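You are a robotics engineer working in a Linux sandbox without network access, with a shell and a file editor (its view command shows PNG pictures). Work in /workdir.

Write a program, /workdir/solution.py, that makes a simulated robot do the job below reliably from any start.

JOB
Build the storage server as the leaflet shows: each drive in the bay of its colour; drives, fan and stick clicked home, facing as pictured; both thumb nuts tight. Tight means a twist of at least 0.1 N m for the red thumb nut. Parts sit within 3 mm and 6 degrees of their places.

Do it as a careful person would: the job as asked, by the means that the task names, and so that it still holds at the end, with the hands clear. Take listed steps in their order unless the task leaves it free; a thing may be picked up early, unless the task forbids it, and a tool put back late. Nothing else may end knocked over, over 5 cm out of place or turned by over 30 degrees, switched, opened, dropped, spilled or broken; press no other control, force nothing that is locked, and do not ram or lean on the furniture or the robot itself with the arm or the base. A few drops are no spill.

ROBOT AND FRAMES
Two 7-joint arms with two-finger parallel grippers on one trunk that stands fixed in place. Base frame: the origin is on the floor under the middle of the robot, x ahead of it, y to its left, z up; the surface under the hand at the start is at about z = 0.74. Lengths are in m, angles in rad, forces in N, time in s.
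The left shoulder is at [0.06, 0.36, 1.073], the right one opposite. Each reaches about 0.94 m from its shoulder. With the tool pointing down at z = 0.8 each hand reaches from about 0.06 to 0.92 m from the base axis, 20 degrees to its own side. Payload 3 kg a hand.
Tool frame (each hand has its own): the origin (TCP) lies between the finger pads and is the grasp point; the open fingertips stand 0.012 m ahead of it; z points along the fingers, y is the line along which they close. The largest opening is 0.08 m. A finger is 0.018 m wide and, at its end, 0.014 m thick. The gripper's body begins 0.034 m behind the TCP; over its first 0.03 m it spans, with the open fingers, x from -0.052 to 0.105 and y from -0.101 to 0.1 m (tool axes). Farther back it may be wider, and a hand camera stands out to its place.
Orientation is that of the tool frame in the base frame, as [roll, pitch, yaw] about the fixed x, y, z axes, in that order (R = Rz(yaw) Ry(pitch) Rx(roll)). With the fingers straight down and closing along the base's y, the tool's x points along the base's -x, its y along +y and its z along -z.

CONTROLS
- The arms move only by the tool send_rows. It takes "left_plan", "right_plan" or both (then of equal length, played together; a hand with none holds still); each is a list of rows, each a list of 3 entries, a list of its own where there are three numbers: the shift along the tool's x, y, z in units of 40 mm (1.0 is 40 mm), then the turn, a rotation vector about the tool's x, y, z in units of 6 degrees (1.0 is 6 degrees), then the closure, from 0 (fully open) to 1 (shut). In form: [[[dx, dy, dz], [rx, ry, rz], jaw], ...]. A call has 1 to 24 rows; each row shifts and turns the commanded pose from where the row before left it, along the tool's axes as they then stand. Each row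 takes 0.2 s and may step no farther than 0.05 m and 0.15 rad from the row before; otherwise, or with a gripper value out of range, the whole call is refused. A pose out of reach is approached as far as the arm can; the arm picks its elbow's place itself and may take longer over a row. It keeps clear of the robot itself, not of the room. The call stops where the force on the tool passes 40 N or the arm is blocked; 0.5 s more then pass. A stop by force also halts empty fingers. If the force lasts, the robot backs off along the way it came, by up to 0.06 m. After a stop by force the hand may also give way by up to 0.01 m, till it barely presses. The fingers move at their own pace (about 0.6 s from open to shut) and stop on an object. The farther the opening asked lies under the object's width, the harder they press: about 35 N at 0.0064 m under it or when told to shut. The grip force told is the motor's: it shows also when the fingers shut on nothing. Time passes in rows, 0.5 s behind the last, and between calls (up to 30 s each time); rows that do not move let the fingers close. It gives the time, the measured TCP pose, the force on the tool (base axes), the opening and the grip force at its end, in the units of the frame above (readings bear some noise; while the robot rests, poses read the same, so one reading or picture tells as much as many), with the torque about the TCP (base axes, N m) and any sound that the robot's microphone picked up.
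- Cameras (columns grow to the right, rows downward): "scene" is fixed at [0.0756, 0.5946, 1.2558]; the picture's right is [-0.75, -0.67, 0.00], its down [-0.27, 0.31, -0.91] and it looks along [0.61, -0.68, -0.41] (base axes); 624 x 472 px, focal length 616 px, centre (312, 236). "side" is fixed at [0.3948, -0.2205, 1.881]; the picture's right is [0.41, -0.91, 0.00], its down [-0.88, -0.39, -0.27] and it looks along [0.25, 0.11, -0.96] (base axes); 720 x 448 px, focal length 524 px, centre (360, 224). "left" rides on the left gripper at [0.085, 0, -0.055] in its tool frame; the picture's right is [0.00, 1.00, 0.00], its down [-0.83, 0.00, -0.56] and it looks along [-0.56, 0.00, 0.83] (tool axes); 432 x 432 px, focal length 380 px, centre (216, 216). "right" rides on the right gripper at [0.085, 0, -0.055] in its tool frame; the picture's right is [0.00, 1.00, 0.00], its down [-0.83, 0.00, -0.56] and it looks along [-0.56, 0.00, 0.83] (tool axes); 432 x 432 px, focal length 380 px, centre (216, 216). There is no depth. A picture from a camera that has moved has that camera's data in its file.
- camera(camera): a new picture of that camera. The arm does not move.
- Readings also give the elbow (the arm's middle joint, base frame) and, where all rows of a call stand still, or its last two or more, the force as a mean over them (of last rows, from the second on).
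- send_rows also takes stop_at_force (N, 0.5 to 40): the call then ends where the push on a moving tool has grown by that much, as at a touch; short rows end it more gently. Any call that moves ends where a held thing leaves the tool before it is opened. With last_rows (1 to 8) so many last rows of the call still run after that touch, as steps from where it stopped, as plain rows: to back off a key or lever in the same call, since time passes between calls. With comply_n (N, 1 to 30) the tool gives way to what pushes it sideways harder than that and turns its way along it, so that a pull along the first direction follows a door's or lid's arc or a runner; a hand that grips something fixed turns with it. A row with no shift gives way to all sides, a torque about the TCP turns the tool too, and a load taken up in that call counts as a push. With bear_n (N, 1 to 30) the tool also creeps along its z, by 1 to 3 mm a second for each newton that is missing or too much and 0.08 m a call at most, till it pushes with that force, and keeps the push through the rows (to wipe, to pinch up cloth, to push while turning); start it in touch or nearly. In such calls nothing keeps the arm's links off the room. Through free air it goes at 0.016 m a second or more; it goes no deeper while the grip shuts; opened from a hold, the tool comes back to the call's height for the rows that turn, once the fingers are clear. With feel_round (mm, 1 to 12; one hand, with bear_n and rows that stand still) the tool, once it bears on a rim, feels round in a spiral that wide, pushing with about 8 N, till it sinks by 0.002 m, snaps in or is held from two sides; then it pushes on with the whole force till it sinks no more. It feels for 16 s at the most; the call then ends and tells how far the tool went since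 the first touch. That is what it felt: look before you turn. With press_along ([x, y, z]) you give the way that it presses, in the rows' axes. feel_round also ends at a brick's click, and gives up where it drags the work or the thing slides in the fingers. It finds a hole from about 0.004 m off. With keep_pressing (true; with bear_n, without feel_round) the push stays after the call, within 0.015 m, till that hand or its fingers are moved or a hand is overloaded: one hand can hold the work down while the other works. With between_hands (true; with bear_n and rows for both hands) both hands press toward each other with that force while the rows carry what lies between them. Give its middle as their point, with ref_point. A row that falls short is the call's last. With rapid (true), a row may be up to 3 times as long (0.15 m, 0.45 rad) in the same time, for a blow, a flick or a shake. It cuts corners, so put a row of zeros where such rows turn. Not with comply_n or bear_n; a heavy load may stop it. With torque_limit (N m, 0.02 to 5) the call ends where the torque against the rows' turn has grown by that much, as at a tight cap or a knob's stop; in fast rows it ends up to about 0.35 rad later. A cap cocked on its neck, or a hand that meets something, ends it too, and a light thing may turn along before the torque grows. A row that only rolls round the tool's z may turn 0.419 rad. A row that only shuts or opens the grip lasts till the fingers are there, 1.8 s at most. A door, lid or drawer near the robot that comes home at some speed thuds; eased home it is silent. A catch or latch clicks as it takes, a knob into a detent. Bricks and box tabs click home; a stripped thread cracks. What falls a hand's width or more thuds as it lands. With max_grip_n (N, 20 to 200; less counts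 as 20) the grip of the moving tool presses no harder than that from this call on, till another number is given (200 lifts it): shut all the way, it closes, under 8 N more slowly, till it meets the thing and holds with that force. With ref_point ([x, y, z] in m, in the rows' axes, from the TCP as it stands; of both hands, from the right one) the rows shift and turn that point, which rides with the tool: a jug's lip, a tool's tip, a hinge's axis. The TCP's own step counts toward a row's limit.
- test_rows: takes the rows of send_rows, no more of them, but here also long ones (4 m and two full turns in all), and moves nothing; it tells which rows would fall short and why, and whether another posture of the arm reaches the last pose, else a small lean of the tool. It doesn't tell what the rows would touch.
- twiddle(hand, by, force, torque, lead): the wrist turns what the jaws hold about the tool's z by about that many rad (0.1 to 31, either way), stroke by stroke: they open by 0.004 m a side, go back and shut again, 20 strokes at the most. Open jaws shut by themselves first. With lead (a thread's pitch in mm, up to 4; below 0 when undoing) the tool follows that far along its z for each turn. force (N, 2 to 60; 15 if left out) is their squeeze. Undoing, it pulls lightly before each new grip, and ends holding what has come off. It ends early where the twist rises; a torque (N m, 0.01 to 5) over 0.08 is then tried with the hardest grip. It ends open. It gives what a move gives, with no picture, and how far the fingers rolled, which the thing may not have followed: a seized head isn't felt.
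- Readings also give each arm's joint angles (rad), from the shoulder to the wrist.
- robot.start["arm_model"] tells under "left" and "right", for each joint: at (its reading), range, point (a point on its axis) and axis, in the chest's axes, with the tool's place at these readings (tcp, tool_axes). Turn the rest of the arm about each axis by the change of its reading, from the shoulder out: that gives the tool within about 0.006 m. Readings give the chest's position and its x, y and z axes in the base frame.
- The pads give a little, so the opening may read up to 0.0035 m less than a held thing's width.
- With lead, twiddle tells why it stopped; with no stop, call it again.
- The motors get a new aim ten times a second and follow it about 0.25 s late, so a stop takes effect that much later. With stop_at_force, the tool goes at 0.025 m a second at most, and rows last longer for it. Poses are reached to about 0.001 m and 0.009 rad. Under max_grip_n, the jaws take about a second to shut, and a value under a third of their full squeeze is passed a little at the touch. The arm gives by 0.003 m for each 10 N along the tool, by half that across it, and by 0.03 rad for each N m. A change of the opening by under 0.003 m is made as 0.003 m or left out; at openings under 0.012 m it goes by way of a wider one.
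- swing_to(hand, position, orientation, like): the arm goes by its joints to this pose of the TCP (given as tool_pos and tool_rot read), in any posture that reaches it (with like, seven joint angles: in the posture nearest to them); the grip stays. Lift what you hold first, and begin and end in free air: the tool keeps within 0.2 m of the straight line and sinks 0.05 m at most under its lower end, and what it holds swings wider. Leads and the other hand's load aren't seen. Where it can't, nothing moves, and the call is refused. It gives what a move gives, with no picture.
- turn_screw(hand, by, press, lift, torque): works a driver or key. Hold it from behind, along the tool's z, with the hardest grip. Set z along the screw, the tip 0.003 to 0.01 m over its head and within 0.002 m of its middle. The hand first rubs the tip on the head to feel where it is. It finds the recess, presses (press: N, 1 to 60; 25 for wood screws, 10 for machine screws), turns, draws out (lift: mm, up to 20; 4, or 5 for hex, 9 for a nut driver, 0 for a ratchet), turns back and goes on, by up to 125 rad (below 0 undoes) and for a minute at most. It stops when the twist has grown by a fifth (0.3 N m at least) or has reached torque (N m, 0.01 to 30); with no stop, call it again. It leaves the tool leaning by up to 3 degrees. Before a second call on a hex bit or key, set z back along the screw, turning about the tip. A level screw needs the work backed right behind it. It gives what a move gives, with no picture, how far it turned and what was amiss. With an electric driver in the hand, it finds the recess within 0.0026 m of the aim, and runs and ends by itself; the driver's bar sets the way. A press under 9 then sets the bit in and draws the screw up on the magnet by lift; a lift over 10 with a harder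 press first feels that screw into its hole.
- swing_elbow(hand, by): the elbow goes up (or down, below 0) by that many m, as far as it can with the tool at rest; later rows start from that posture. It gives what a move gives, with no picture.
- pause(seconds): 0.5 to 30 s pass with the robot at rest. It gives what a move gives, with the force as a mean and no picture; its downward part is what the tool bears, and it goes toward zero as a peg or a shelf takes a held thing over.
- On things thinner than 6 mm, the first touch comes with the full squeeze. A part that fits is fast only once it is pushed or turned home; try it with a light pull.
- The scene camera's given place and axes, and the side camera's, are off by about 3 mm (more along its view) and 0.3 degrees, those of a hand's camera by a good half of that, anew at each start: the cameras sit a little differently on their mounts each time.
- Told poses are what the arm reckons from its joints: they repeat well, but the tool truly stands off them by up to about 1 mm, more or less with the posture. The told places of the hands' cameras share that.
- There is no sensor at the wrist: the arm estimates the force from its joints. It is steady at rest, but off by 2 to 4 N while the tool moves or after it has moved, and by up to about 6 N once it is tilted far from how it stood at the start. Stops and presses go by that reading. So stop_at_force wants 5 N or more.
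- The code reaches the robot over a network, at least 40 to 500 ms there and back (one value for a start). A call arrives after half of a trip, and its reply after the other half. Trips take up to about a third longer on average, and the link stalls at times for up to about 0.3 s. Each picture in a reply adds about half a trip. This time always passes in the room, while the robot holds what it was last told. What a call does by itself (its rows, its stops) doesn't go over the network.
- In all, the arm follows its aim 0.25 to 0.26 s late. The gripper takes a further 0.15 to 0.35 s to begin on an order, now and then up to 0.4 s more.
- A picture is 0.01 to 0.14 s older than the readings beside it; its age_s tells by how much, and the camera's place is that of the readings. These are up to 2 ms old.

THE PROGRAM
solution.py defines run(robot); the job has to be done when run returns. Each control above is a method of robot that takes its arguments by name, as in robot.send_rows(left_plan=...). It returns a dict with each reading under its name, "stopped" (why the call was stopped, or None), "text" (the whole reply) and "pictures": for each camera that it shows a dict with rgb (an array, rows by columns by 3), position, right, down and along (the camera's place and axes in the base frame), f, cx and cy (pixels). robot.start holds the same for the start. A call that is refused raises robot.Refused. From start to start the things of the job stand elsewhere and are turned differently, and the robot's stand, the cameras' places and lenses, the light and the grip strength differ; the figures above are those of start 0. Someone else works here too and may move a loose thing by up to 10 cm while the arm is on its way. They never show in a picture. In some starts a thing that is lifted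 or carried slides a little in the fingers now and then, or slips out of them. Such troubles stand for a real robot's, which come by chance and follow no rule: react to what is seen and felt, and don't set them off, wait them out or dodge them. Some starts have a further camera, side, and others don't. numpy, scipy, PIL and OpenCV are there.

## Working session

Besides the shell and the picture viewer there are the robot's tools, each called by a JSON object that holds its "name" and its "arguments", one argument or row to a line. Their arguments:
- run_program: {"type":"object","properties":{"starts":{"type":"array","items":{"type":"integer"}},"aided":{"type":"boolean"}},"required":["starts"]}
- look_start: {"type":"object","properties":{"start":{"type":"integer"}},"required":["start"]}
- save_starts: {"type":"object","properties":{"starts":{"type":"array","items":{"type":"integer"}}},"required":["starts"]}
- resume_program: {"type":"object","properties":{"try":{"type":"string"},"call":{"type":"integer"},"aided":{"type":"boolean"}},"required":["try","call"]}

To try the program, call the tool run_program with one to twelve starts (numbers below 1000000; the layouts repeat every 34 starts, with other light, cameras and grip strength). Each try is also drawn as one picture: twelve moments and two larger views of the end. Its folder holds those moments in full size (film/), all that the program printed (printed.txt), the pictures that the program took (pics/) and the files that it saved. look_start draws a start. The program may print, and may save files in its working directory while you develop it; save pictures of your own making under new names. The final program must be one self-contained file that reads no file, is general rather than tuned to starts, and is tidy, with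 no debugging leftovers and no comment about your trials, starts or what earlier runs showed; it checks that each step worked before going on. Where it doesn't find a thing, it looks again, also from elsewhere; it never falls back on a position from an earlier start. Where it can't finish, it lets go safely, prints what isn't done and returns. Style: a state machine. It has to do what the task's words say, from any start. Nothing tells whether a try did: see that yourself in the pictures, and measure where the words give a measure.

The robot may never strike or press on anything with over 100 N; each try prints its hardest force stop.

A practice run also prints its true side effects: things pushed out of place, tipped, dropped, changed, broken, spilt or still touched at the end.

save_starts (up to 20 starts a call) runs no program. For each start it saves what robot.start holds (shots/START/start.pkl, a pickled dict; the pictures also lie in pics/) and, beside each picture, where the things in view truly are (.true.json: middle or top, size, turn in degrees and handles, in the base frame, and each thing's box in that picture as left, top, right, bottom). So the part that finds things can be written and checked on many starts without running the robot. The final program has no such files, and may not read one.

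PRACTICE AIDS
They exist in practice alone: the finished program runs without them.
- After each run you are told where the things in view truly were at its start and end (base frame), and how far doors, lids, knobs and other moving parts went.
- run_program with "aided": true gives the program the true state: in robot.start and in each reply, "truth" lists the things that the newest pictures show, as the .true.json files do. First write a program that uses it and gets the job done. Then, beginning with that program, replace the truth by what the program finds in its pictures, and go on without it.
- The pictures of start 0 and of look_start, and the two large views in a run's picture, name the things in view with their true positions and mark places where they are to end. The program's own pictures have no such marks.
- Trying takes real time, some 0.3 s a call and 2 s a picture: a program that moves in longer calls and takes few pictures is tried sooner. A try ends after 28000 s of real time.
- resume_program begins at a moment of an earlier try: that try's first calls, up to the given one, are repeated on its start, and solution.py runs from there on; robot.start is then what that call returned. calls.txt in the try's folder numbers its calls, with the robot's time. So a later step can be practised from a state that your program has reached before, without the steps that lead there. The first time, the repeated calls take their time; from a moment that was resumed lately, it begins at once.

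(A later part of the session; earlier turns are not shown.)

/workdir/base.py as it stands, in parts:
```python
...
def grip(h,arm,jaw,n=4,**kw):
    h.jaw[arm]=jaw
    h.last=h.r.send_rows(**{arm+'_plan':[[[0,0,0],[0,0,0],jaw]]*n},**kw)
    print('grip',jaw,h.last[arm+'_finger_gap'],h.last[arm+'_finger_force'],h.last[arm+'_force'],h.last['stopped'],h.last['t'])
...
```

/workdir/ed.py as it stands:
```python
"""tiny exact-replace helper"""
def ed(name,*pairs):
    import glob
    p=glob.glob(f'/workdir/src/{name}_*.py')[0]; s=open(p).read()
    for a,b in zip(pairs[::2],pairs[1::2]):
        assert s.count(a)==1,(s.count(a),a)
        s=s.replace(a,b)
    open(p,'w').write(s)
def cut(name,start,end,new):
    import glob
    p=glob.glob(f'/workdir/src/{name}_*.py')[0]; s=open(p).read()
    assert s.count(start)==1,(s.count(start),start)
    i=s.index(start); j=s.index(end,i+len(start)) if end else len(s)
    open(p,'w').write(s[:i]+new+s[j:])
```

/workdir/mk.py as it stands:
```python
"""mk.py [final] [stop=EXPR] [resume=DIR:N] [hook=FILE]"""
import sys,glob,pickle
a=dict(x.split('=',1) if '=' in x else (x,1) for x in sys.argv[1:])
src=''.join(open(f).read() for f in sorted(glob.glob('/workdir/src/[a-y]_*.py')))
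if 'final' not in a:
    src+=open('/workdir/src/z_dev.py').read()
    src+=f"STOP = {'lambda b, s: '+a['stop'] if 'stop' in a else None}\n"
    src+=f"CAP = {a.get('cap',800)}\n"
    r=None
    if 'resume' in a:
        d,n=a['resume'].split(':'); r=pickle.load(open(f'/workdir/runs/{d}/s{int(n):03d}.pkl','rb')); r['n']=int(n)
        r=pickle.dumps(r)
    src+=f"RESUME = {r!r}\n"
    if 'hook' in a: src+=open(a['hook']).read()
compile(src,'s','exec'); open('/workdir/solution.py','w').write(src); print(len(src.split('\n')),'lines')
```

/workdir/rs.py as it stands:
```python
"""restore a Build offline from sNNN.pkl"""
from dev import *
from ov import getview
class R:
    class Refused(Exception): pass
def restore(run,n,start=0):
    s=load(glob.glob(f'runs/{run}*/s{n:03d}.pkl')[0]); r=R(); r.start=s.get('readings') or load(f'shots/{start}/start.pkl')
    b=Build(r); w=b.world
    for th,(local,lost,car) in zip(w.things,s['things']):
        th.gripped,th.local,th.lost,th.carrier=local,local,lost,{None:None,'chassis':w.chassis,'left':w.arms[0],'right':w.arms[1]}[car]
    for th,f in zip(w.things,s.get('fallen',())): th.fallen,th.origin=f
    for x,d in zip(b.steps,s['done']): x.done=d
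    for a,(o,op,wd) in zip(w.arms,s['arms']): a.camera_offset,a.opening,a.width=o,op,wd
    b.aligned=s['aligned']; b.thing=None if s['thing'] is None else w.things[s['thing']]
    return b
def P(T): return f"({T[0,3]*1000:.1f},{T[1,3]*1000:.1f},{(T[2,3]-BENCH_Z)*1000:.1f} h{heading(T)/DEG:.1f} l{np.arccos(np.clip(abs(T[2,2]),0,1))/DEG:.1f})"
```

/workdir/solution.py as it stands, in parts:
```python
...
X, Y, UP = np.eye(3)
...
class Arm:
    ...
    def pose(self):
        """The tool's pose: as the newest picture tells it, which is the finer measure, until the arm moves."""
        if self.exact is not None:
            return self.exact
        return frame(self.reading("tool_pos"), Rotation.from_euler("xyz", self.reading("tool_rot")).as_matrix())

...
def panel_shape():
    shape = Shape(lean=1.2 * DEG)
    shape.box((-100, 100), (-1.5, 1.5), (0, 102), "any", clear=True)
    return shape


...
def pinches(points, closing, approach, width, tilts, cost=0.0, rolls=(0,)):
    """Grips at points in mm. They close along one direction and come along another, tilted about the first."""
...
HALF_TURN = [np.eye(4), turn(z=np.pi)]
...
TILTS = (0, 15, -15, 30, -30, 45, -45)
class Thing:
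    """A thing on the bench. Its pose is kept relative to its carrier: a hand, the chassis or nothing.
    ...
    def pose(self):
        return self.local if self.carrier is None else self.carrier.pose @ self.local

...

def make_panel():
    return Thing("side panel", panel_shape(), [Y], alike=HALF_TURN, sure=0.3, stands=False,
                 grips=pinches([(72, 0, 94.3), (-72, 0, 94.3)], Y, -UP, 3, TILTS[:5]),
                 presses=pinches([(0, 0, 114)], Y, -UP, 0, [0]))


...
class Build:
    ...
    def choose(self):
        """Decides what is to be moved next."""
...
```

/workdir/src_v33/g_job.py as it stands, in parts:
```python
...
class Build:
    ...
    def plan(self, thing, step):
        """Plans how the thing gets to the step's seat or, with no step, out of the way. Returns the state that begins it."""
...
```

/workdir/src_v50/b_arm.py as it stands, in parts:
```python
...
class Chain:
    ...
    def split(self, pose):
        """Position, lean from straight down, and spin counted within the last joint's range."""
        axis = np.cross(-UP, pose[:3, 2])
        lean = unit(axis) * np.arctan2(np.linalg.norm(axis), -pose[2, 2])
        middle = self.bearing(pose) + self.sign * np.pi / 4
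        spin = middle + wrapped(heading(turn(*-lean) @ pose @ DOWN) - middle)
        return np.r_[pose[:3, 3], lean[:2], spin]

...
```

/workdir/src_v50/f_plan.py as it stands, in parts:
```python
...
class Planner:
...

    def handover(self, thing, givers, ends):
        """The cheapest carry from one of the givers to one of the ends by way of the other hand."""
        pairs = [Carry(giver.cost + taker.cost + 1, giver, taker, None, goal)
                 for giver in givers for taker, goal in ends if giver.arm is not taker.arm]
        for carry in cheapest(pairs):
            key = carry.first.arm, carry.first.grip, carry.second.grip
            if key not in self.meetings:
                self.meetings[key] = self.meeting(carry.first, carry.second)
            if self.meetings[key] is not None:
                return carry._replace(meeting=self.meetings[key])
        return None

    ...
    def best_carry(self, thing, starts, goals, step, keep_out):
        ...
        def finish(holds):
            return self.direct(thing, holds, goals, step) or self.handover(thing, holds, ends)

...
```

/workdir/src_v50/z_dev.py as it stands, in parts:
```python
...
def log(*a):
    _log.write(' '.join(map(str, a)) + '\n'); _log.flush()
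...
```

```bash
cd /workdir && cut -c1-210 runs/064_start1154/log.txt | sed 's/ J \[.*//' | head -130
```

```text
CHOOSE 
SURVEY 
   #227 t686 r 17  p[ 449.5 -500.4  381.2] F[-0.6 -0.3  0.8] gap13.0/0 
   #228 t691 l 24  p[512.1 373.5 431.2] F[ 0.4 -0.3 -3. ] gap80.0/0 
   #229 t694 l 14  p[547.8 299.3 460.6] F[ 1.1 -1.  -3.2] gap80.0/0 
   #230 picture left
   #231 t697 l 9  p[546.7  39.4 460.9] F[ 1.1  0.  -2.4] gap80.0/0 
   #232 picture left
   #233 t703 l 24  p[486.6 330.3 410.7] F[ 1.9  0.8 -2.3] gap80.0/0 
   #234 t706 l 14  p[452.1 499.9 381. ] F[ 0.9  0.5 -1.3] gap80.0/0 
   #235 t712 r 24  p[ 511.2 -309.8  432.2] F[-1.  -0.2  2.6] gap80.0/0 
   #236 t715 r 14  p[ 546.9 -198.8  462. ] F[-1.2 -2.2  3. ] gap80.0/0 
   #237 picture right
   #238 t718 r 8  p[ 576.7 -414.4  459.9] F[-1.4  0.1  3.6] gap80.0/0 
   #239 picture right
      refine panel rack 0.72  (660.2,-418.8,0.3 h-90.0 l0.2) d[ 0.9  0.4 -0.1][0. 0. 0.] 0.2s
      locate side panel True  (684.6,-418.8,4.2 h-90.0 l0.2) d[-0.4 49.   0.1][-0.2 -0.1 -0.1] 7.8s
CHOOSE 
   plan side panel seat right cost0.04 tool(684.9,-490.7,98.6 h-90.0 l0.2) goal(611.4,-127.4,27.5 h-90.2 l0.1)  0.9s
PICK side panel
   #240 t731 r 20  p[ 684.  -491.1  187.6] F[-1.1  0.   1.9] gap22.7/0 
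   #241 picture right
      refine panel rack 0.6  (660.5,-420.2,0.5 h-90.0 l0.3) d[1.4 0.3 0.2][-0.1 -0.1  0. ] 0.1s
      locate side panel True  (684.9,-420.2,4.4 h-90.0 l0.3) d[1.4 0.3 0.2][-0.1 -0.1  0. ] 0.3s
   #242 t735 r 7 {'stop_at_force': 10} p[ 686.1 -491.6  138.6] F[ 0.  -1.3  1.2] gap22.7/0 
   #243 picture right
      refine panel rack 0.59  (660.6,-420.2,0.7 h-90.0 l0.4) d[0.  0.1 0.2][-0.  -0.1 -0. ] 0.1s
      locate side panel True  (636.2,-420.2,4.9 h-90.0 l0.4) d[  0.  -48.7   0.2][-0.  -0.1 -0. ] 0.3s
   #244 t738 r 8  p[ 686.3 -491.8  187.5] F[-1.5 -1.   1.3] gap22.7/0 
CHOOSE 
   plan side panel seat right cost0.06 tool(636.7,-347.8,98.9 h-90.0 l0.4) goal(611.4,-127.4,27.5 h-90.2 l0.1)  0.8s
PICK side panel
   #245 t740 r 6  p[ 636.2 -347.4  187. ] F[-1.2 -1.8  1.1] gap22.7/0 
   #246 picture right
      refine panel rack 0.76  (660.4,-420.9,1.0 h-90.1 l0.5) d[ 0.7 -0.2  0.3][-0.1 -0.1 -0.1] 0.0s
      locate side panel True  (636.1,-420.9,5.2 h-90.1 l0.5) d[ 0.6 -0.2  0.3][-0.1 -0.1 -0.1] 0.2s
   #247 t744 r 7 {'stop_at_force': 10} p[ 637.4 -348.3  138.4] F[-0.9 -1.2  0.4] gap22.7/0 
   #248 picture right
      refine panel rack 0.76  (660.7,-421.5,1.2 h-90.1 l0.6) d[0.6 0.2 0.2][-0.1 -0.1  0. ] 0.0s
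      locate side panel True  (636.3,-421.5,5.4 h-90.1 l0.6) d[0.6 0.2 0.3][-0.1 -0.1  0. ] 0.1s
   #249 t747 r 6 {'stop_at_force': 10} p[ 636.6 -349.1   99.4] F[-0.1 -0.8  0.8] gap22.7/0 
   #250 t748 r 2  p[ 635.8 -348.9   99.4] F[-0.9 -1.2  0.6] gap3.0/40 
   #251 t750 r 8 {'stop_at_force': 25} p[ 636.2 -348.8  110.6] F[-2.1 -1.4 -0.6] gap3.0/40 
REGRIP side panel
   #252 t754 r 13  p[ 636.3 -349.4  270.4] F[0.2 0.4 1.1] gap3.0/40 
   #253 t766 r 24 {'stop_at_force': 8} p[603.  -66.  269.2] F[-0.5 -0.6  0.3] gap3.0/40 
   #254 t772 r 12 {'stop_at_force': 8} p[602.4 -54.1 150.5] F[-1.4 -0.7  0.9] gap3.0/41 
   #255 t776 r 19 {'stop_at_force': 14} p[603.5 -55.4 123.2] F[-1.9 -0.9 12. ] gap3.0/40 
   #256 t778 r 2  p[603.3 -55.5 123.2] F[-0.4 -0.2  2. ] gap13.0/0 
   #257 t779 r 1  p[602.9 -55.1 124.6] F[0.5 0.  1.3] gap13.0/0 
   #258 t780 r 3 {'stop_at_force': 8} p[602.  -55.5 122.2] F[ 0.3 -0.1  1.9] gap13.0/0 
   #259 t782 r 2  p[602.2 -55.8 121.8] F[ 0.5 -0.7  1.8] gap3.0/40 
   #260 t785 r 13  p[602.  -55.5 268.9] F[-0.7 -1.3 -0.6] gap3.0/40 
CARRY side panel
   #261 t786 r 2  p[611.8 -56.4 268.9] F[-1.  -1.4 -0.5] gap3.0/40 
   #262 picture right
      gauge side panel 0.0  (612.2,-127.5,175.0 h-90.1 l0.0) d[0. 0. 0.][-0. -0. -0.] 0.0s
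      refine chassis 0.46  (666.7,-126.4,-0.3 h-90.5 l0.1) d[-1.1  2.2  0.1][-0.1 -0.  -0.4] 0.1s
   #263 t793 r 13 {'stop_at_force': 8} p[613.8 -54.6 144. ] F[-0.8 -0.4 -0.4] gap3.0/40 
   #264 picture right
      gauge side panel 0.0  (614.2,-126.6,49.7 h-90.5 l0.0) d[0. 0. 0.][-0.  0.  0.] 0.0s
      refine chassis 0.46  (666.5,-127.3,0.4 h-90.5 l0.1) d[ 0.8 -0.2  0.6][-0.  -0.1  0. ] 0.1s
INSERT side panel
   #265 t798 r 24 {'stop_at_force': 20} p[613.9 -45.7 143.1] F[-1.  -0.9  0.5] gap3.0/40 
   #266 t804 r 24 {'stop_at_force': 20} p[614.5 -40.4 136. ] F[-6.5 -7.  10.9] gap3.0/40 
   #267 t808 r 19 {'stop_at_force': 20} p[614.6 -48.8 135.2] F[-4.6 -1.4 17.8] gap3.0/41 
   #268 t810 r 10 {'stop_at_force': 9} p[614.3 -49.3 135.4] F[-2.2 -0.8  1.8] gap3.0/40 stopped in row 2 (right hand): the force on the tool changed by as much as was asked; the commanded pose now lies on the r
REGRIP side panel
   #269 t812 r 12  p[614.5 -49.4 268.5] F[-1.2 -1.1 -1.1] gap3.0/40 
   #270 t819 r 13 {'stop_at_force': 8} p[602.6 -55.8 152.4] F[-1.1 -0.4  1. ] gap3.0/40 
   #271 t823 r 20 {'stop_at_force': 14} p[603.4 -54.  123.2] F[-2.2 -0.7 10.1] gap3.0/39 
   #272 t825 r 2  p[603.4 -54.1 123.2] F[-0.6  0.8  0.7] gap13.0/0 
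   #273 t826 r 1  p[602.8 -54.5 124. ] F[-0.7  0.8  0.7] gap13.0/0 
   #274 t827 r 3 {'stop_at_force': 8} p[601.9 -55.6 121.2] F[-0.9  0.   0.8] gap13.0/0 
   #275 t828 r 2  p[601.9 -55.7 121.2] F[-0.9 -0.1  1. ] gap3.0/40 
   #276 t832 r 13  p[601.9 -54.9 269. ] F[-0.2 -0.8 -0.4] gap3.0/40 
CARRY side panel
   #277 t832 r 1  p[612.  -55.3 268.5] F[-0.5 -0.9  0.1] gap3.0/40 
   #278 picture right
      gauge side panel 0.0  (612.4,-126.6,174.3 h-90.1 l0.1) d[0. 0. 0.][0. 0. 0.] 0.0s
      refine chassis 0.44  (666.5,-127.0,-0.3 h-90.6 l0.1) d[-0.3 -0.  -0.6][ 0.  -0.  -0.1] 0.1s
   #279 t839 r 13 {'stop_at_force': 8} p[611.7 -55.7 142.8] F[-1.2 -1.7  0.6] gap3.0/40 
   #280 picture right
      gauge side panel 0.0  (611.2,-128.0,49.7 h-90.6 l0.0) d[0. 0. 0.][-0. -0.  0.] 0.0s
      refine chassis 0.48  (666.3,-127.3,0.3 h-90.5 l0.1) d[ 0.4 -0.2  0.5][-0.  -0.1  0.1] 0.1s
INSERT side panel
   #281 t845 r 24 {'stop_at_force': 20} p[611.7 -49.  141.8] F[-1.6 -1.3  0.5] gap3.0/40 
   #282 t850 r 24 {'stop_at_force': 20} p[612.  -41.8 136.2] F[ 0.2 -0.7  0. ] gap3.0/40 stopped in row 24 (right hand): the force on the tool changed by as much as was asked; the commanded pose now lies on the
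   #283 t853 r 15 {'stop_at_force': 9} p[612.1 -54.9 131.5] F[0.  0.2 1.2] gap3.0/40 stopped in row 12 (right hand): the force on the tool changed by as much as was asked; the commanded pose now lies on the row
REGRIP side panel
   #284 t856 r 12  p[612.1 -57.8 268.3] F[-1.1 -0.5 -0.7] gap3.0/39 
   #285 t859 r 12 {'stop_at_force': 8} p[603.1 -55.  234.6] F[-0.6 -0.8  1.2] gap0.0/32 heard: thud | stopped in row 5 (right hand): the held thing left the tool; the commanded pose is now the measured one
TROUBLE the side panel slipped out
RECOVER side panel
   #286 t860 r 2  p[603.2 -54.9 234.3] F[-0.6 -0.6  1.4] gap13.0/0 heard: thud, thud, thud
CHOOSE 
SURVEY 
   #287 t864 r 17  p[ 449.1 -499.9  381.4] F[-1.5 -1.   0.8] gap13.0/0 
   #288 t866 r swing_to {'position': [0.4491, -0.4999, 1.1214], 'orientation': [3.141, -0.002, 3.138], 'like': [-0.34528678902533105, -0.44480775046873705, -2.2105979306267694e-05, 2.3943016377149187, -9.747509
   #289 t871 l 24  p[512.6 405.3 400.4] F[ 1.   0.5 -3.4] gap80.0/0 
   #290 t875 l 14  p[547.3 349.5 411.5] F[ 1.5 -0.3 -2.2] gap80.0/0 
   #291 picture left
   #292 t877 l 9  p[546.6  88.1 411.9] F[ 0.6  0.1 -2.7] gap80.0/0 
   #293 picture left
   #294 t883 l 24  p[485.6 348.3 390.9] F[ 1.3  0.1 -2.3] gap80.0/0 
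   #295 t886 l 14  p[450.1 500.3 378.5] F[ 2.4  1.1 -1. ] gap80.0/0 
   #296 t892 r 24  p[ 511.4 -278.6  399.7] F[-1.  -0.2  3.1] gap79.8/0 
   #297 t895 r 14  p[ 548.  -150.1  409.8] F[-0.6 -0.5  2.6] gap79.8/0 
   #298 picture right
   #299 t898 r 8  p[ 576.6 -364.5  411.1] F[-0.8  1.4  3.4] gap79.8/0 
   #300 picture right
      refine panel rack 0.76  (660.1,-419.0,1.2 h-89.9 l0.6) d[-2.6 -0.6 -0. ][ 0.  -0.   0.1] 0.2s
      locate side panel True  (635.7,-419.0,5.4 h-89.9 l0.6) d 9.4s
CHOOSE 
   plan side panel seat right cost0.43 tool(636.5,-490.3,100.2 h-89.8 l15.4) goal(613.3,-126.8,28.2 h-90.5 l0.1)  1.0s
PICK side panel
   #301 t913 r 20  p[ 635.7 -490.9  189.9] F[ 0.3 -0.8  1.2] gap22.7/0 
   #302 picture right
      refine panel rack 0.76  (660.1,-419.4,1.3 h-89.9 l0.6) d[0.4 0.  0.1][ 0.1 -0.1  0.1] 0.1s
      locate side panel True  (682.3,-410.7,-34.9 h-88.1 l9.0) d[ -8.6  46.9 -39.9][2.8 9.1 1.7] 0.3s
CHOOSE 
   plan side panel seat right cost0.13 tool(681.0,-496.2,47.3 h91.9 l9.0) goal(613.3,-126.8,28.2 h-90.5 l0.1)  1.0s
PICK side panel
   #303 t920 r 24  p[ 667.9 -494.6  188.5] F[-0.2  0.3  0.4] gap22.7/0 
   #304 t923 r 10  p[ 680.2 -496.3  189.4] F[-0.8 -0.1  1.5] gap22.7/0 
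   #305 picture right
      refine panel rack 0.69  (659.5,-416.7,1.3 h-90.0 l0.7) d[-2.7 -0.6  0. ][-0.2  0.1 -0.1] 0.1s
      locate side panel True  (684.3,-411.8,-32.8 h-89.7 l8.6) d[0.9 2.1 2.2][ 0.1 -0.5 -1.6] 0.2s
   #306 t928 r 11 {'stop_at_force': 10} p[ 679.5 -496.9   90.5] F[-0.5 -0.9  2. ] gap22.7/0 
   #307 picture right
```

```bash
cd /workdir && cat > tmp/pend.py <<'E'
import glob,re,collections
c=collections.Counter()
for f in sorted(glob.glob('runs/0[4-6]*/log.txt')):
    L=open(f).read().split('\n'); cy=None
    for i,l in enumerate(L):
        m=re.search(r'refine chassis \S+\s+\(([-\d.]+),([-\d.]+)',l)
        if m: cx,cy=float(m[1]),float(m[2])
        if l.startswith('INSERT side panel') and cy is not None:
            m=re.search(r' ([lr]) \d+ .*p\[\s*([-\d.]+)\s+([-\d.]+)',L[i+1])
            if not m: continue
            nxt=next((x.split()[0] for x in L[i+1:] if x[:1].isupper()),'?')
            k=(m[1],'red end' if float(m[3])>cy else 'blue end','near' if float(m[2])<cx else 'far',nxt)
            c[k]+=1
            if k[1]=='red end' or nxt!='TAMP': print(f,k)
for k,v in sorted(c.items()): print(k,v)
E
python tmp/pend.py | tail -40
```

```text
runs/040_start1088/log.txt ('r', 'red end', 'far', 'TAMP')
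runs/040_start1088/log.txt ('r', 'red end', 'near', 'TAMP')
runs/052_start1102/log.txt ('r', 'blue end', 'near', 'REGRIP')
runs/052_start1102/log.txt ('r', 'red end', 'near', 'REGRIP')
runs/052_start1102/log.txt ('r', 'red end', 'near', 'REGRIP')
runs/052_start1123/log.txt ('r', 'blue end', 'near', 'REGRIP')
runs/064_start1154/log.txt ('r', 'red end', 'near', 'REGRIP')
runs/064_start1154/log.txt ('r', 'red end', 'near', 'REGRIP')
('r', 'blue end', 'far', 'TAMP') 68
('r', 'blue end', 'near', 'REGRIP') 2
('r', 'blue end', 'near', 'TAMP') 68
('r', 'red end', 'far', 'TAMP') 1
('r', 'red end', 'near', 'REGRIP') 4
('r', 'red end', 'near', 'TAMP') 1
```

```bash
cd /workdir && python - <<'E'
from ed import *
ed('e','''def make_panel():
    return Thing("side panel", panel_shape(), [Y], alike=HALF_TURN, sure=0.3, stands=False,
                 grips=pinches([(72, 0, 94.3), (-72, 0, 94.3)], Y, -UP, 3, TILTS[:5]),
''','''def make_panel():
    """It is best held at the fan's end. At the other, the filter's top is close under the inner finger."""
    grips = [grip for x, cost in ((72, 0), (-72, 4)) for grip in pinches([(x, 0, 94.3)], Y, -UP, 3, TILTS[:5], cost)]
    return Thing("side panel", panel_shape(), [Y], alike=HALF_TURN, sure=0.3, stands=False, grips=grips,
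''')
E
python mk.py final && python wrap.py left; python lint.py; cp -r src src_v51; cp solution.py final_v51.py
cat > tmp/q.py <<'E'
from rs import *
b=restore('057_start1154',226); print(b.choose(), b.thing.name, b.plan.first.arm.side, b.plan.first.grip.pose[:3,3], b.plan.final)
E
PYTHONPATH=$PYTHONPATH:. python tmp/q.py; grep -n "open(\|pickle\|truth" solution.py
```

```text
2504 lines
unused globals ['run']
shadows genexpr 573 k
shadows genexpr 1545 k
unused local handover {'thing'}
attrs never read []
State.PICK side panel right [0.07 0.   0.09] True
```

```bash
cd /workdir && sed -i 's/def handover(self, thing, givers, ends)/def handover(self, givers, ends)/; s/self\.handover(thing, /self.handover(/' src/f_plan.py && grep -n "handover(" src/*.py && python mk.py final && python lint.py && python wrap.py left; rm -rf src_v51; cp -r src src_v51; cp solution.py final_v51.py
cat > tmp/q.py <<'E'
from rs import *
for n in (136,157,168,178):
    b=restore('057_start1157',n); b.step=b.steps[4]; print(n,b.choose(), b.thing.name, b.plan.first.arm.side, bool(b.plan.second), b.plan.final)
E
PYTHONPATH=$PYTHONPATH:. python tmp/q.py
```

```text
src/f_plan.py:205:    def handover(self, givers, ends):
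src/f_plan.py:234:            return self.direct(thing, holds, goals, step) or self.handover(holds, ends)
src/f_plan.py:252:                        there = self.handover(starts, self.ends(thing, [pose], every))
src/f_plan.py:303:        return self.handover(starts, [(hold, None) for hold in deep])
2504 lines
unused globals ['run']
shadows genexpr 573 k
shadows genexpr 1545 k
attrs never read []
136 State.PICK fan left True False
157 State.HAND_OVER fan right True False
168 State.CARRY fan left False False
178 State.PICK fan left False True
```

{"name": "run_program", "arguments": {
  "starts": [1160,1161,1162,1163,1164,1165,1166,1167,1168,1169]
}}

```text
start 1160: the program ran to its end; ended at 1649 s after 435 calls; force stops 2, the hardest at 41 N; side effects: none; picture: runs/065_start1160/film.png
truly, at the start (base frame, m): server chassis middle [0.719, -0.184, 0.812], turned 101.0 degrees; dust filter middle [0.725, 0.095, 0.792], turned -90.0 degrees; clear side panel middle [0.586, -0.47, 0.795], turned -90.0 degrees; clear side panel middle [0.634, -0.47, 0.795], turned -90.0 degrees; server lid middle [0.756, -0.487, 0.754], turned 83.0 degrees; red taped drive middle [0.61, 0.061, 0.794], turned -90.0 degrees; yellow taped drive middle [0.61, 0.155, 0.794], turned -90.0 degrees; green taped drive middle [0.61, 0.014, 0.794], turned -90.0 degrees; blue taped drive middle [0.61, 0.108, 0.794], turned -90.0 degrees; server fan middle [0.84, 0.027, 0.752], turned 35.0 degrees; red thumb nut middle [0.563, -0.103, 0.747], turned 97.0 degrees; red thumb nut middle [0.557, -0.208, 0.747], turned 96.0 degrees; purple boot stick middle [0.71, 0.155, 0.765], turned -90.0 degrees
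truly, at the end (base frame, m): server chassis middle [0.603, -0.179, 0.812], turned -90.0 degrees; dust filter middle [0.619, -0.093, 0.817], turned -90.0 degrees; clear side panel middle [0.565, -0.179, 0.819], turned -90.0 degrees; clear side panel middle [0.671, -0.18, 0.819], turned -90.0 degrees; server lid middle [0.617, -0.18, 0.886], turned 90.0 degrees; red taped drive middle [0.617, -0.131, 0.82], turned -90.0 degrees; yellow taped drive middle [0.617, -0.163, 0.82], turned -91.0 degrees; green taped drive middle [0.617, -0.195, 0.82], turned -90.0 degrees; blue taped drive middle [0.617, -0.227, 0.82], turned -91.0 degrees; server fan middle [0.616, -0.266, 0.808], turned -90.0 degrees; red thumb nut middle [0.616, -0.296, 0.883], turned 76.0 degrees; red thumb nut middle [0.618, -0.062, 0.883], turned 71.0 degrees; purple boot stick middle [0.538, -0.264, 0.789], turned -90.0 degrees
CARRY: the red drive slipped out
CARRY: the thumb nut slipped out
The server is built.

start 1161: the program ran to its end; ended at 1438 s after 392 calls; force stops 0; side effects: none; picture: runs/065_start1161/film.png
truly, at the start (base frame, m): server chassis middle [0.754, -0.11, 0.812], turned -90.0 degrees; dust filter middle [0.775, 0.145, 0.792], turned -90.0 degrees; clear side panel middle [0.636, -0.42, 0.795], turned -90.0 degrees; clear side panel middle [0.684, -0.42, 0.795], turned -90.0 degrees; server lid middle [0.914, -0.437, 0.754], turned 178.0 degrees; red taped drive middle [0.66, 0.111, 0.794], turned -90.0 degrees; yellow taped drive middle [0.66, 0.205, 0.794], turned -90.0 degrees; green taped drive middle [0.66, 0.064, 0.794], turned -90.0 degrees; blue taped drive middle [0.66, 0.158, 0.794], turned -90.0 degrees; server fan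 middle [0.86, 0.243, 0.755], turned 27.0 degrees; red thumb nut middle [0.62, -0.025, 0.747], turned -156.0 degrees; red thumb nut middle [0.897, -0.12, 0.747], turned -46.0 degrees; purple boot stick middle [0.76, 0.205, 0.765], turned -90.0 degrees
truly, at the end (base frame, m): server chassis middle [0.652, -0.128, 0.812], turned -90.0 degrees; dust filter middle [0.667, -0.044, 0.816], turned -90.0 degrees; clear side panel middle [0.615, -0.128, 0.819], turned -90.0 degrees; clear side panel middle [0.721, -0.128, 0.819], turned -90.0 degrees; server lid middle [0.667, -0.128, 0.886], turned 90.0 degrees; red taped drive middle [0.667, -0.08, 0.82], turned -90.0 degrees; yellow taped drive middle [0.666, -0.112, 0.82], turned -90.0 degrees; green taped drive middle [0.666, -0.144, 0.82], turned -90.0 degrees; blue taped drive middle [0.666, -0.176, 0.82], turned -90.0 degrees; server fan middle [0.666, -0.215, 0.808], turned -90.0 degrees; red thumb nut middle [0.667, -0.011, 0.883], turned -164.0 degrees; red thumb nut middle [0.666, -0.245, 0.883], turned -86.0 degrees; purple boot stick middle [0.588, -0.213, 0.789], turned -90.0 degrees
truly, parts that move: shipping carton right flap turns from 0 (shut) to 200 (open) degrees: 150 at the start, 150 to 150 on the way, 150 at the end
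CARRY: the fan slipped out
INSERT: the fan did not reach its place
INSERT: the thumb nut did not reach its place
The server is built.

start 1162: the program ran to its end; ended at 1408 s after 369 calls; force stops 0; side effects: none; picture: runs/065_start1162/film.png
truly, at the start (base frame, m): server chassis middle [0.684, 0.045, 0.812], turned -90.0 degrees; dust filter middle [0.725, 0.295, 0.792], turned -90.0 degrees; clear side panel middle [0.586, -0.27, 0.795], turned -90.0 degrees; clear side panel middle [0.634, -0.27, 0.795], turned -90.0 degrees; server lid middle [0.806, -0.32, 0.754], turned -25.0 degrees; red taped drive middle [0.61, 0.261, 0.794], turned -90.0 degrees; yellow taped drive middle [0.61, 0.355, 0.794], turned -90.0 degrees; green taped drive middle [0.61, 0.214, 0.794], turned -90.0 degrees; blue taped drive middle [0.61, 0.308, 0.794], turned -90.0 degrees; server fan middle [0.788, 0.385, 0.756], turned 37.0 degrees; red thumb nut middle [0.668, -0.121, 0.747], turned 130.0 degrees; red thumb nut middle [0.828, 0.137, 0.747], turned -39.0 degrees; purple boot stick middle [0.71, 0.355, 0.765], turned -90.0 degrees
truly, at the end (base frame, m): server chassis middle [0.602, 0.022, 0.812], turned -91.0 degrees; dust filter middle [0.618, 0.107, 0.816], turned -91.0 degrees; clear side panel middle [0.565, 0.023, 0.819], turned -91.0 degrees; clear side panel middle [0.671, 0.021, 0.819], turned -91.0 degrees; server lid middle [0.616, 0.021, 0.886], turned -91.0 degrees; red taped drive middle [0.617, 0.07, 0.82], turned -91.0 degrees; yellow taped drive middle [0.617, 0.038, 0.82], turned -91.0 degrees; green taped drive middle [0.616, 0.006, 0.82], turned -91.0 degrees; blue taped drive middle [0.615, -0.026, 0.82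], turned -91.0 degrees; server fan middle [0.614, -0.065, 0.808], turned -91.0 degrees; red thumb nut middle [0.614, -0.095, 0.883], turned 47.0 degrees; red thumb nut middle [0.619, 0.139, 0.883], turned -63.0 degrees; purple boot stick middle [0.535, -0.061, 0.789], turned -91.0 degrees
truly, parts that move: shipping carton right flap turns from 0 (shut) to 200 (open) degrees: 150 at the start, 150 to 150 on the way, 150 at the end
CARRY: the green drive slipped out
The server is built.

start 1163: the program ran to its end; ended at 1434 s after 372 calls; force stops 0; side effects: none; picture: runs/065_start1163/film.png
truly, at the start (base frame, m): server chassis middle [0.729, -0.085, 0.812], turned 110.0 degrees; dust filter middle [0.725, 0.195, 0.792], turned -90.0 degrees; clear side panel middle [0.586, -0.37, 0.795], turned -90.0 degrees; clear side panel middle [0.634, -0.37, 0.795], turned -90.0 degrees; server lid middle [0.825, -0.466, 0.754], turned -27.0 degrees; red taped drive middle [0.61, 0.161, 0.794], turned -90.0 degrees; yellow taped drive middle [0.61, 0.255, 0.794], turned -90.0 degrees; green taped drive middle [0.61, 0.114, 0.794], turned -90.0 degrees; blue taped drive middle [0.61, 0.208, 0.794], turned -90.0 degrees; server fan middle [0.841, 0.346, 0.752], turned 177.0 degrees; red thumb nut middle [0.556, 0.047, 0.747], turned -138.0 degrees; red thumb nut middle [0.582, -0.015, 0.747], turned 72.0 degrees; purple boot stick middle [0.71, 0.255, 0.765], turned -90.0 degrees; leaflet middle [1.007, -0.056, 0.873], turned -90.0 degrees
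truly, at the end (base frame, m): server chassis middle [0.603, -0.079, 0.812], turned -95.0 degrees; dust filter middle [0.624, 0.004, 0.816], turned -95.0 degrees; clear side panel middle [0.566, -0.076, 0.819], turned -95.0 degrees; clear side panel middle [0.668, -0.084, 0.819], turned -95.0 degrees; server lid middle [0.617, -0.081, 0.886], turned -94.0 degrees; red taped drive middle [0.621, -0.032, 0.82], turned -95.0 degrees; yellow taped drive middle [0.618, -0.064, 0.82], turned -94.0 degrees; green taped drive middle [0.616, -0.096, 0.82], turned -95.0 degrees; blue taped drive middle [0.613, -0.128, 0.82], turned -95.0 degrees; server fan middle [0.61, -0.167, 0.808], turned -95.0 degrees; red thumb nut middle [0.626, 0.037, 0.883], turned -155.0 degrees; red thumb nut middle [0.608, -0.197, 0.883], turned -156.0 degrees; purple boot stick middle [0.532, -0.159, 0.789], turned -95.0 degrees
truly, parts that move: shipping carton right flap turns from 0 (shut) to 200 (open) degrees: 150 at the start, 150 to 150 on the way, 150 at the end
The server is built.

start 1164: the program ran to its end; ended at 1420 s after 367 calls; force stops 0; side effects: none; picture: runs/065_start1164/film.png
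truly, at the start (base frame, m): server chassis middle [0.714, 0.037, 0.812], turned -90.0 degrees; dust filter middle [0.725, 0.295, 0.792], turned -90.0 degrees; clear side panel middle [0.586, -0.27, 0.795], turned -90.0 degrees; clear side panel middle [0.634, -0.27, 0.795], turned -90.0 degrees; server lid middle [0.799, -0.353, 0.754], turned 105.0 degrees; red taped drive middle [0.61, 0.261, 0.794], turned -90.0 degrees; yellow taped drive middle [0.61, 0.355, 0.794], turned -90.0 degrees; green taped drive middle [0.61, 0.214, 0.794], turned -90.0 degrees; blue taped drive middle [0.61, 0.308, 0.794], turned -90.0 degrees; server fan middle [0.871, 0.115, 0.752], turned 146.0 degrees; red thumb nut middle [0.595, -0.01, 0.747], turned -95.0 degrees; red thumb nut middle [0.59, -0.114, 0.747], turned -36.0 degrees; purple boot stick middle [0.71, 0.355, 0.765], turned -90.0 degrees; leaflet middle [1.017, 0.014, 0.873], turned -90.0 degrees
truly, at the end (base frame, m): server chassis middle [0.603, 0.021, 0.812], turned -93.0 degrees; dust filter middle [0.621, 0.105, 0.816], turned -93.0 degrees; clear side panel middle [0.565, 0.023, 0.819], turned -93.0 degrees; clear side panel middle [0.671, 0.018, 0.819], turned -93.0 degrees; server lid middle [0.617, 0.02, 0.886], turned 88.0 degrees; red taped drive middle [0.619, 0.069, 0.82], turned -93.0 degrees; yellow taped drive middle [0.617, 0.037, 0.82], turned -93.0 degrees; green taped drive middle [0.616, 0.005, 0.82], turned -92.0 degrees; blue taped drive middle [0.614, -0.027, 0.82], turned -92.0 degrees; server fan middle [0.613, -0.066, 0.808], turned -93.0 degrees; red thumb nut middle [0.622, 0.137, 0.883], turned -107.0 degrees; red thumb nut middle [0.611, -0.096, 0.883], turned -76.0 degrees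; purple boot stick middle [0.534, -0.061, 0.789], turned -92.0 degrees
truly, parts that move: shipping carton right flap turns from 0 (shut) to 200 (open) degrees: 150 at the start, 150 to 150 on the way, 150 at the end
The server is built.

start 1165: the program ran to its end; ended at 1522 s after 390 calls; force stops 0; side effects: none; picture: runs/065_start1165/film.png
truly, at the start (base frame, m): server chassis middle [0.723, -0.067, 0.812], turned -85.0 degrees; dust filter middle [0.775, 0.195, 0.792], turned -90.0 degrees; clear side panel middle [0.636, -0.37, 0.795], turned -90.0 degrees; clear side panel middle [0.684, -0.37, 0.795], turned -90.0 degrees; server lid middle [0.837, -0.424, 0.754], turned -101.0 degrees; red taped drive middle [0.66, 0.161, 0.794], turned -90.0 degrees; yellow taped drive middle [0.66, 0.255, 0.794], turned -90.0 degrees; green taped drive middle [0.66, 0.114, 0.794], turned -90.0 degrees; blue taped drive middle [0.66, 0.208, 0.794], turned -90.0 degrees; server fan middle [0.844, 0.324, 0.755], turned 48.0 degrees; red thumb nut middle [0.593, 0.005, 0.747], turned -170.0 degrees; red thumb nut middle [0.573, -0.397, 0.747], turned 11.0 degrees; purple boot stick middle [0.76, 0.255, 0.765], turned -90.0 degrees
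truly, at the end (base frame, m): server chassis middle [0.652, -0.078, 0.812], turned -90.0 degrees; dust filter middle [0.666, 0.007, 0.816], turned -90.0 degrees; clear side panel middle [0.614, -0.078, 0.819], turned -90.0 degrees; clear side panel middle [0.72, -0.078, 0.819], turned -90.0 degrees; server lid middle [0.666, -0.077, 0.886], turned -90.0 degrees; red taped drive middle [0.665, -0.03, 0.82], turned -89.0 degrees; yellow taped drive middle [0.666, -0.062, 0.82], turned -90.0 degrees; green taped drive middle [0.666, -0.094, 0.82], turned -89.0 degrees; blue taped drive middle [0.666, -0.126, 0.82], turned -90.0 degrees; server fan middle [0.666, -0.165, 0.808], turned -90.0 degrees; red thumb nut middle [0.665, 0.039, 0.883], turned 168.0 degrees; red thumb nut middle [0.666, -0.195, 0.883], turned 0.0 degrees; purple boot stick middle [0.587, -0.163, 0.789], turned 91.0 degrees
truly, parts that move: shipping carton right flap turns from 0 (shut) to 200 (open) degrees: 150 at the start, 150 to 150 on the way, 150 at the end
CARRY: the thumb nut slipped out
CARRY: the boot stick slipped out
The server is built.

start 1166: the program ran to its end; ended at 1189 s after 319 calls; force stops 0; side effects: none; picture: runs/065_start1166/film.png
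truly, at the start (base frame, m): server chassis middle [0.75, -0.02, 0.812], turned -86.0 degrees; dust filter middle [0.725, 0.245, 0.792], turned -90.0 degrees; clear side panel middle [0.586, -0.32, 0.795], turned -90.0 degrees; clear side panel middle [0.634, -0.32, 0.795], turned -90.0 degrees; server lid middle [0.777, -0.313, 0.754], turned -87.0 degrees; red taped drive middle [0.61, 0.211, 0.794], turned -90.0 degrees; yellow taped drive middle [0.61, 0.305, 0.794], turned -90.0 degrees; green taped drive middle [0.61, 0.164, 0.794], turned -90.0 degrees; blue taped drive middle [0.61, 0.258, 0.794], turned -90.0 degrees; server fan middle [0.886, 0.351, 0.752], turned 80.0 degrees; red thumb nut middle [0.53, 0.214, 0.747], turned 121.0 degrees; red thumb nut middle [0.623, -0.029, 0.747], turned -173.0 degrees; purple boot stick middle [0.71, 0.305, 0.765], turned -90.0 degrees; leaflet middle [1.003, 0.035, 0.873], turned -92.0 degrees
truly, at the end (base frame, m): server chassis middle [0.603, -0.029, 0.812], turned -90.0 degrees; dust filter middle [0.617, 0.056, 0.816], turned -90.0 degrees; clear side panel middle [0.562, -0.029, 0.819], turned -90.0 degrees; clear side panel middle [0.669, -0.029, 0.819], turned -90.0 degrees; server lid middle [0.616, -0.03, 0.886], turned -90.0 degrees; red taped drive middle [0.616, 0.019, 0.82], turned -89.0 degrees; yellow taped drive middle [0.616, -0.013, 0.82], turned -90.0 degrees; green taped drive middle [0.617, -0.045, 0.82], turned -89.0 degrees; blue taped drive middle [0.617, -0.077, 0.82], turned -89.0 degrees; server fan middle [0.617, -0.116, 0.808], turned -90.0 degrees; red thumb nut middle [0.616, 0.088, 0.883], turned 105.0 degrees; red thumb nut middle [0.617, -0.146, 0.883], turned 165.0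 degrees; purple boot stick middle [0.538, -0.114, 0.789], turned -90.0 degrees
truly, parts that move: shipping carton right flap turns from 0 (shut) to 200 (open) degrees: 150 at the start, 150 to 150 on the way, 150 at the end
The server is built.

start 1167: the program ran to its end; ended at 1609 s after 459 calls; force stops 0; side effects: none; picture: runs/065_start1167/film.png
truly, at the start (base frame, m): server chassis middle [0.733, -0.015, 0.812], turned -90.0 degrees; dust filter middle [0.725, 0.245, 0.792], turned -90.0 degrees; clear side panel middle [0.586, -0.32, 0.795], turned -90.0 degrees; clear side panel middle [0.634, -0.32, 0.795], turned -90.0 degrees; server lid middle [0.842, -0.426, 0.754], turned -179.0 degrees; red taped drive middle [0.61, 0.211, 0.794], turned -90.0 degrees; yellow taped drive middle [0.61, 0.305, 0.794], turned -90.0 degrees; green taped drive middle [0.61, 0.164, 0.794], turned -90.0 degrees; blue taped drive middle [0.61, 0.258, 0.794], turned -90.0 degrees; server fan middle [0.803, 0.354, 0.755], turned 42.0 degrees; red thumb nut middle [0.575, 0.111, 0.747], turned 55.0 degrees; red thumb nut middle [0.569, -0.114, 0.747], turned -176.0 degrees; purple boot stick middle [0.71, 0.305, 0.765], turned -90.0 degrees; leaflet middle [0.959, 0.02, 0.873], turned -91.0 degrees
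truly, at the end (base frame, m): server chassis middle [0.599, -0.026, 0.812], turned -90.0 degrees; dust filter middle [0.614, 0.059, 0.816], turned -90.0 degrees; clear side panel middle [0.562, -0.026, 0.819], turned -90.0 degrees; clear side panel middle [0.668, -0.027, 0.819], turned -90.0 degrees; server lid middle [0.614, -0.027, 0.886], turned -90.0 degrees; red taped drive middle [0.614, 0.022, 0.82], turned -91.0 degrees; yellow taped drive middle [0.614, -0.01, 0.82], turned -90.0 degrees; green taped drive middle [0.613, -0.042, 0.82], turned -90.0 degrees; blue taped drive middle [0.613, -0.074, 0.82], turned -90.0 degrees; server fan middle [0.613, -0.113, 0.808], turned -90.0 degrees; red thumb nut middle [0.614, 0.091, 0.883], turned 35.0 degrees; red thumb nut middle [0.613, -0.143, 0.883], turned -125.0 degrees; purple boot stick middle [0.534, -0.111, 0.789], turned -89.0 degrees
truly, parts that move: shipping carton right flap turns from 0 (shut) to 200 (open) degrees: 150 at the start, 150 to 150 on the way, 150 at the end
CARRY: the red drive slipped out
PICK: the left hand missed the fan
PICK: the left hand missed the fan
INSERT: the lid did not reach its place
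The server is built.

start 1168: the program ran to its end; ended at 816 s after 314 calls; force stops 0; side effects: wnas panel0 on the floor; picture: runs/065_start1168/film.png
truly, at the start (base frame, m): server chassis middle [0.717, -0.003, 0.812], turned 20.0 degrees; dust filter middle [0.725, 0.245, 0.792], turned -90.0 degrees; clear side panel middle [0.586, -0.32, 0.795], turned -90.0 degrees; clear side panel middle [0.634, -0.32, 0.795], turned -90.0 degrees; server lid middle [0.758, -0.386, 0.754], turned 86.0 degrees; red taped drive middle [0.61, 0.211, 0.794], turned -90.0 degrees; yellow taped drive middle [0.61, 0.305, 0.794], turned -90.0 degrees; green taped drive middle [0.61, 0.164, 0.794], turned -90.0 degrees; blue taped drive middle [0.61, 0.258, 0.794], turned -90.0 degrees; server fan middle [0.581, 0.381, 0.755], turned 90.0 degrees; red thumb nut middle [0.545, -0.264, 0.747], turned 103.0 degrees; red thumb nut middle [0.846, 0.209, 0.747], turned 89.0 degrees; purple boot stick middle [0.71, 0.305, 0.765], turned -90.0 degrees; leaflet middle [0.998, -0.073, 0.873], turned -87.0 degrees
truly, at the end (base frame, m): server chassis middle [0.605, -0.033, 0.812], turned -88.0 degrees; dust filter middle [0.616, 0.053, 0.816], turned -88.0 degrees; clear side panel middle [0.696, 0.121, 0.001], turned -159.0 degrees; clear side panel middle [0.671, -0.031, 0.819], turned -88.0 degrees; server lid middle [0.758, -0.386, 0.754], turned 86.0 degrees; red taped drive middle [0.617, 0.015, 0.82], turned -88.0 degrees; yellow taped drive middle [0.619, -0.017, 0.82], turned -88.0 degrees; green taped drive middle [0.62, -0.049, 0.82], turned -88.0 degrees; blue taped drive middle [0.621, -0.081, 0.82], turned -88.0 degrees; server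 fan middle [0.623, -0.119, 0.808], turned -88.0 degrees; red thumb nut middle [0.545, -0.264, 0.747], turned 103.0 degrees; red thumb nut middle [0.846, 0.209, 0.747], turned 89.0 degrees; purple boot stick middle [0.71, 0.305, 0.765], turned -90.0 degrees
REGRIP: the right hand missed the side panel
PICK: the left hand missed the side panel
PICK: the right hand missed the side panel
PICK: the left hand missed the side panel
PICK: the right hand missed the side panel
PICK: the right hand missed the side panel
PICK: the left hand missed the side panel
PICK: the right hand missed the side panel
PICK: the right hand missed the side panel
PICK: the right hand missed the side panel
Not done: side panel, lid, thumb nut, thumb nut, boot stick

start 1169: the program ran to its end; ended at 2013 s after 572 calls; force stops 7, the hardest at 45 N; side effects: none; picture: runs/065_start1169/film.png
truly, at the start (base frame, m): server chassis middle [0.759, -0.089, 0.812], turned -100.0 degrees; dust filter middle [0.725, 0.195, 0.792], turned -90.0 degrees; clear side panel middle [0.586, -0.37, 0.795], turned -90.0 degrees; clear side panel middle [0.634, -0.37, 0.795], turned -90.0 degrees; server lid middle [0.871, -0.401, 0.754], turned 0.0 degrees; red taped drive middle [0.61, 0.161, 0.794], turned -90.0 degrees; yellow taped drive middle [0.61, 0.255, 0.794], turned -90.0 degrees; green taped drive middle [0.61, 0.114, 0.794], turned -90.0 degrees; blue taped drive middle [0.61, 0.208, 0.794], turned -90.0 degrees; server fan middle [0.634, 0.341, 0.752], turned 143.0 degrees; red thumb nut middle [0.827, 0.1, 0.747], turned 107.0 degrees; red thumb nut middle [0.581, -0.139, 0.747], turned -171.0 degrees; purple boot stick middle [0.71, 0.255, 0.765], turned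 -90.0 degrees
truly, at the end (base frame, m): server chassis middle [0.603, -0.077, 0.812], turned -90.0 degrees; dust filter middle [0.617, 0.008, 0.816], turned -90.0 degrees; clear side panel middle [0.563, -0.077, 0.819], turned -90.0 degrees; clear side panel middle [0.668, -0.077, 0.819], turned -90.0 degrees; server lid middle [0.616, -0.078, 0.886], turned -90.0 degrees; red taped drive middle [0.617, -0.029, 0.82], turned -90.0 degrees; yellow taped drive middle [0.617, -0.061, 0.82], turned -90.0 degrees; green taped drive middle [0.617, -0.093, 0.82], turned -90.0 degrees; blue taped drive middle [0.616, -0.125, 0.82], turned -90.0 degrees; server fan middle [0.616, -0.164, 0.808], turned -90.0 degrees; red thumb nut middle [0.617, 0.04, 0.883], turned 91.0 degrees; red thumb nut middle [0.616, -0.194, 0.883], turned -161.0 degrees; purple boot stick middle [0.538, -0.162, 0.789], turned -90.0 degrees
truly, parts that move: shipping carton right flap turns from 0 (shut) to 200 (open) degrees: 150 at the start, 150 to 150 on the way, 150 at the end
CARRY: the thumb nut slipped out
HAND_OVER: the left hand did not arrive: stopped in row 8 (left hand): the held thing left the tool; the commanded pose is now the measured one
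CHECK: the fan is not home
CHECK: the fan is not home
INSERT: the fan did not reach its place
CHECK: the fan is not home
The server is built.
```

```bash
cd /workdir && ls runs/065_start1165/film | tr '\n' ' '; echo; ls runs/065_start1165/pics | grep png | tail -22 | tr '\n' ' '; echo; ls runs/065_start1168/pics | grep png | tr '\n' ' '; echo; sed -n 150,235p runs/065_start1168/calls.txt | awk '{printf "%s:%s:%s ", $1,$2,substr($4,1,4)}'
```

```text
00_0s.png 01_41s.png 02_96s.png 03_152s.png 04_229s.png 05_325s.png 06_415s.png 07_591s.png 08_815s.png 09_1132s.png 10_1324s.png 11_1522s.png 
355_right.png 358_left.png 361_left.png 367_left.png 369_left.png 378_left.png 381_left.png 383_left.png 392_left.png 394_left.png 400_right.png 402_right.png 407_left.png 409_left.png 415_left.png 417_left.png 421_left.png 423_left.png 425_left.png 432_left.png 434_left.png 439_left.png 
000_left.png 000_right.png 000_scene.png 000_side.png 005_left.png 008_left.png 015_right.png 018_right.png 024_left.png 027_left.png 036_left.png 040_right.png 043_right.png 050_right.png 055_left.png 058_left.png 067_left.png 070_left.png 076_left.png 078_left.png 081_left.png 088_left.png 090_left.png 096_left.png 098_left.png 101_left.png 109_left.png 111_left.png 117_left.png 119_left.png 121_left.png 129_left.png 131_left.png 137_left.png 139_left.png 142_left.png 154_left.png 156_right.png 162_right.png 165_right.png 168_left.png 173_left.png 182_left.png 185_left.png 201_right.png 205_left.png 207_left.png 213_left.png 215_left.png 227_left.png 231_right.png 233_right.png 239_right.png 242_right.png 253_right.png 256_right.png 258_right.png 264_right.png 278_left.png 280_left.png 288_right.png 290_right.png 297_left.png 299_left.png 307_right.png 309_right.png 315_right.png 317_right.png 324_left.png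 327_left.png 334_right.png 336_right.png 342_right.png 344_right.png 351_right.png 353_right.png 
150:427.1:came 151:432.6:send 152:432.8:came 153:438.4:send 154:443.8:send 155:447.4:send 156:448.8:send 157:450.2:send 158:452.6:send 159:458.1:send 160:460.1:send 161:461.7:swin 162:466.3:send 163:470.0:send 164:475.4:send 165:478.6:send 166:481.0:send 167:481.1:came 168:486.3:send 169:489.8:send 170:489.9:came 171:493.1:send 172:493.2:came 173:495.9:send 174:497.3:send 175:499.3:send 176:504.9:send 177:506.5:send 178:506.6:came 179:508.9:send 180:509.0:came 181:514.7:send 182:520.1:send 183:523.5:send 184:525.9:send 185:527.5:send 186:529.9:send 187:534.0:send 188:536.7:send 189:539.5:send 190:541.8:send 191:541.8:came 192:547.4:send 193:551.3:send 194:551.4:came 195:554.6:send 196:554.7:came 197:557.5:send 198:558.9:send 199:561.0:send 200:564.2:send 201:566.8:send 202:566.9:came 203:573.2:send 204:573.3:came 205:578.9:send 206:584.3:send 207:588.1:send 208:589.9:send 209:591.5:send 210:594.0:send 211:595.4:send 212:598.0:send 213:600.6:send 214:602.8:send 215:602.9:came 216:607.5:send 217:607.6:came 218:611.0:send 219:611.1:came 220:613.9:send 221:615.1:send 222:617.3:send 223:620.6:send 224:623.4:send 225:623.5:came 226:629.9:send 227:632.8:send 228:638.6:send 229:641.9:send 230:643.3:send 231:644.1:send 232:646.1:send 233:647.3:send 234:648.7:send 235:651.1:send 
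```

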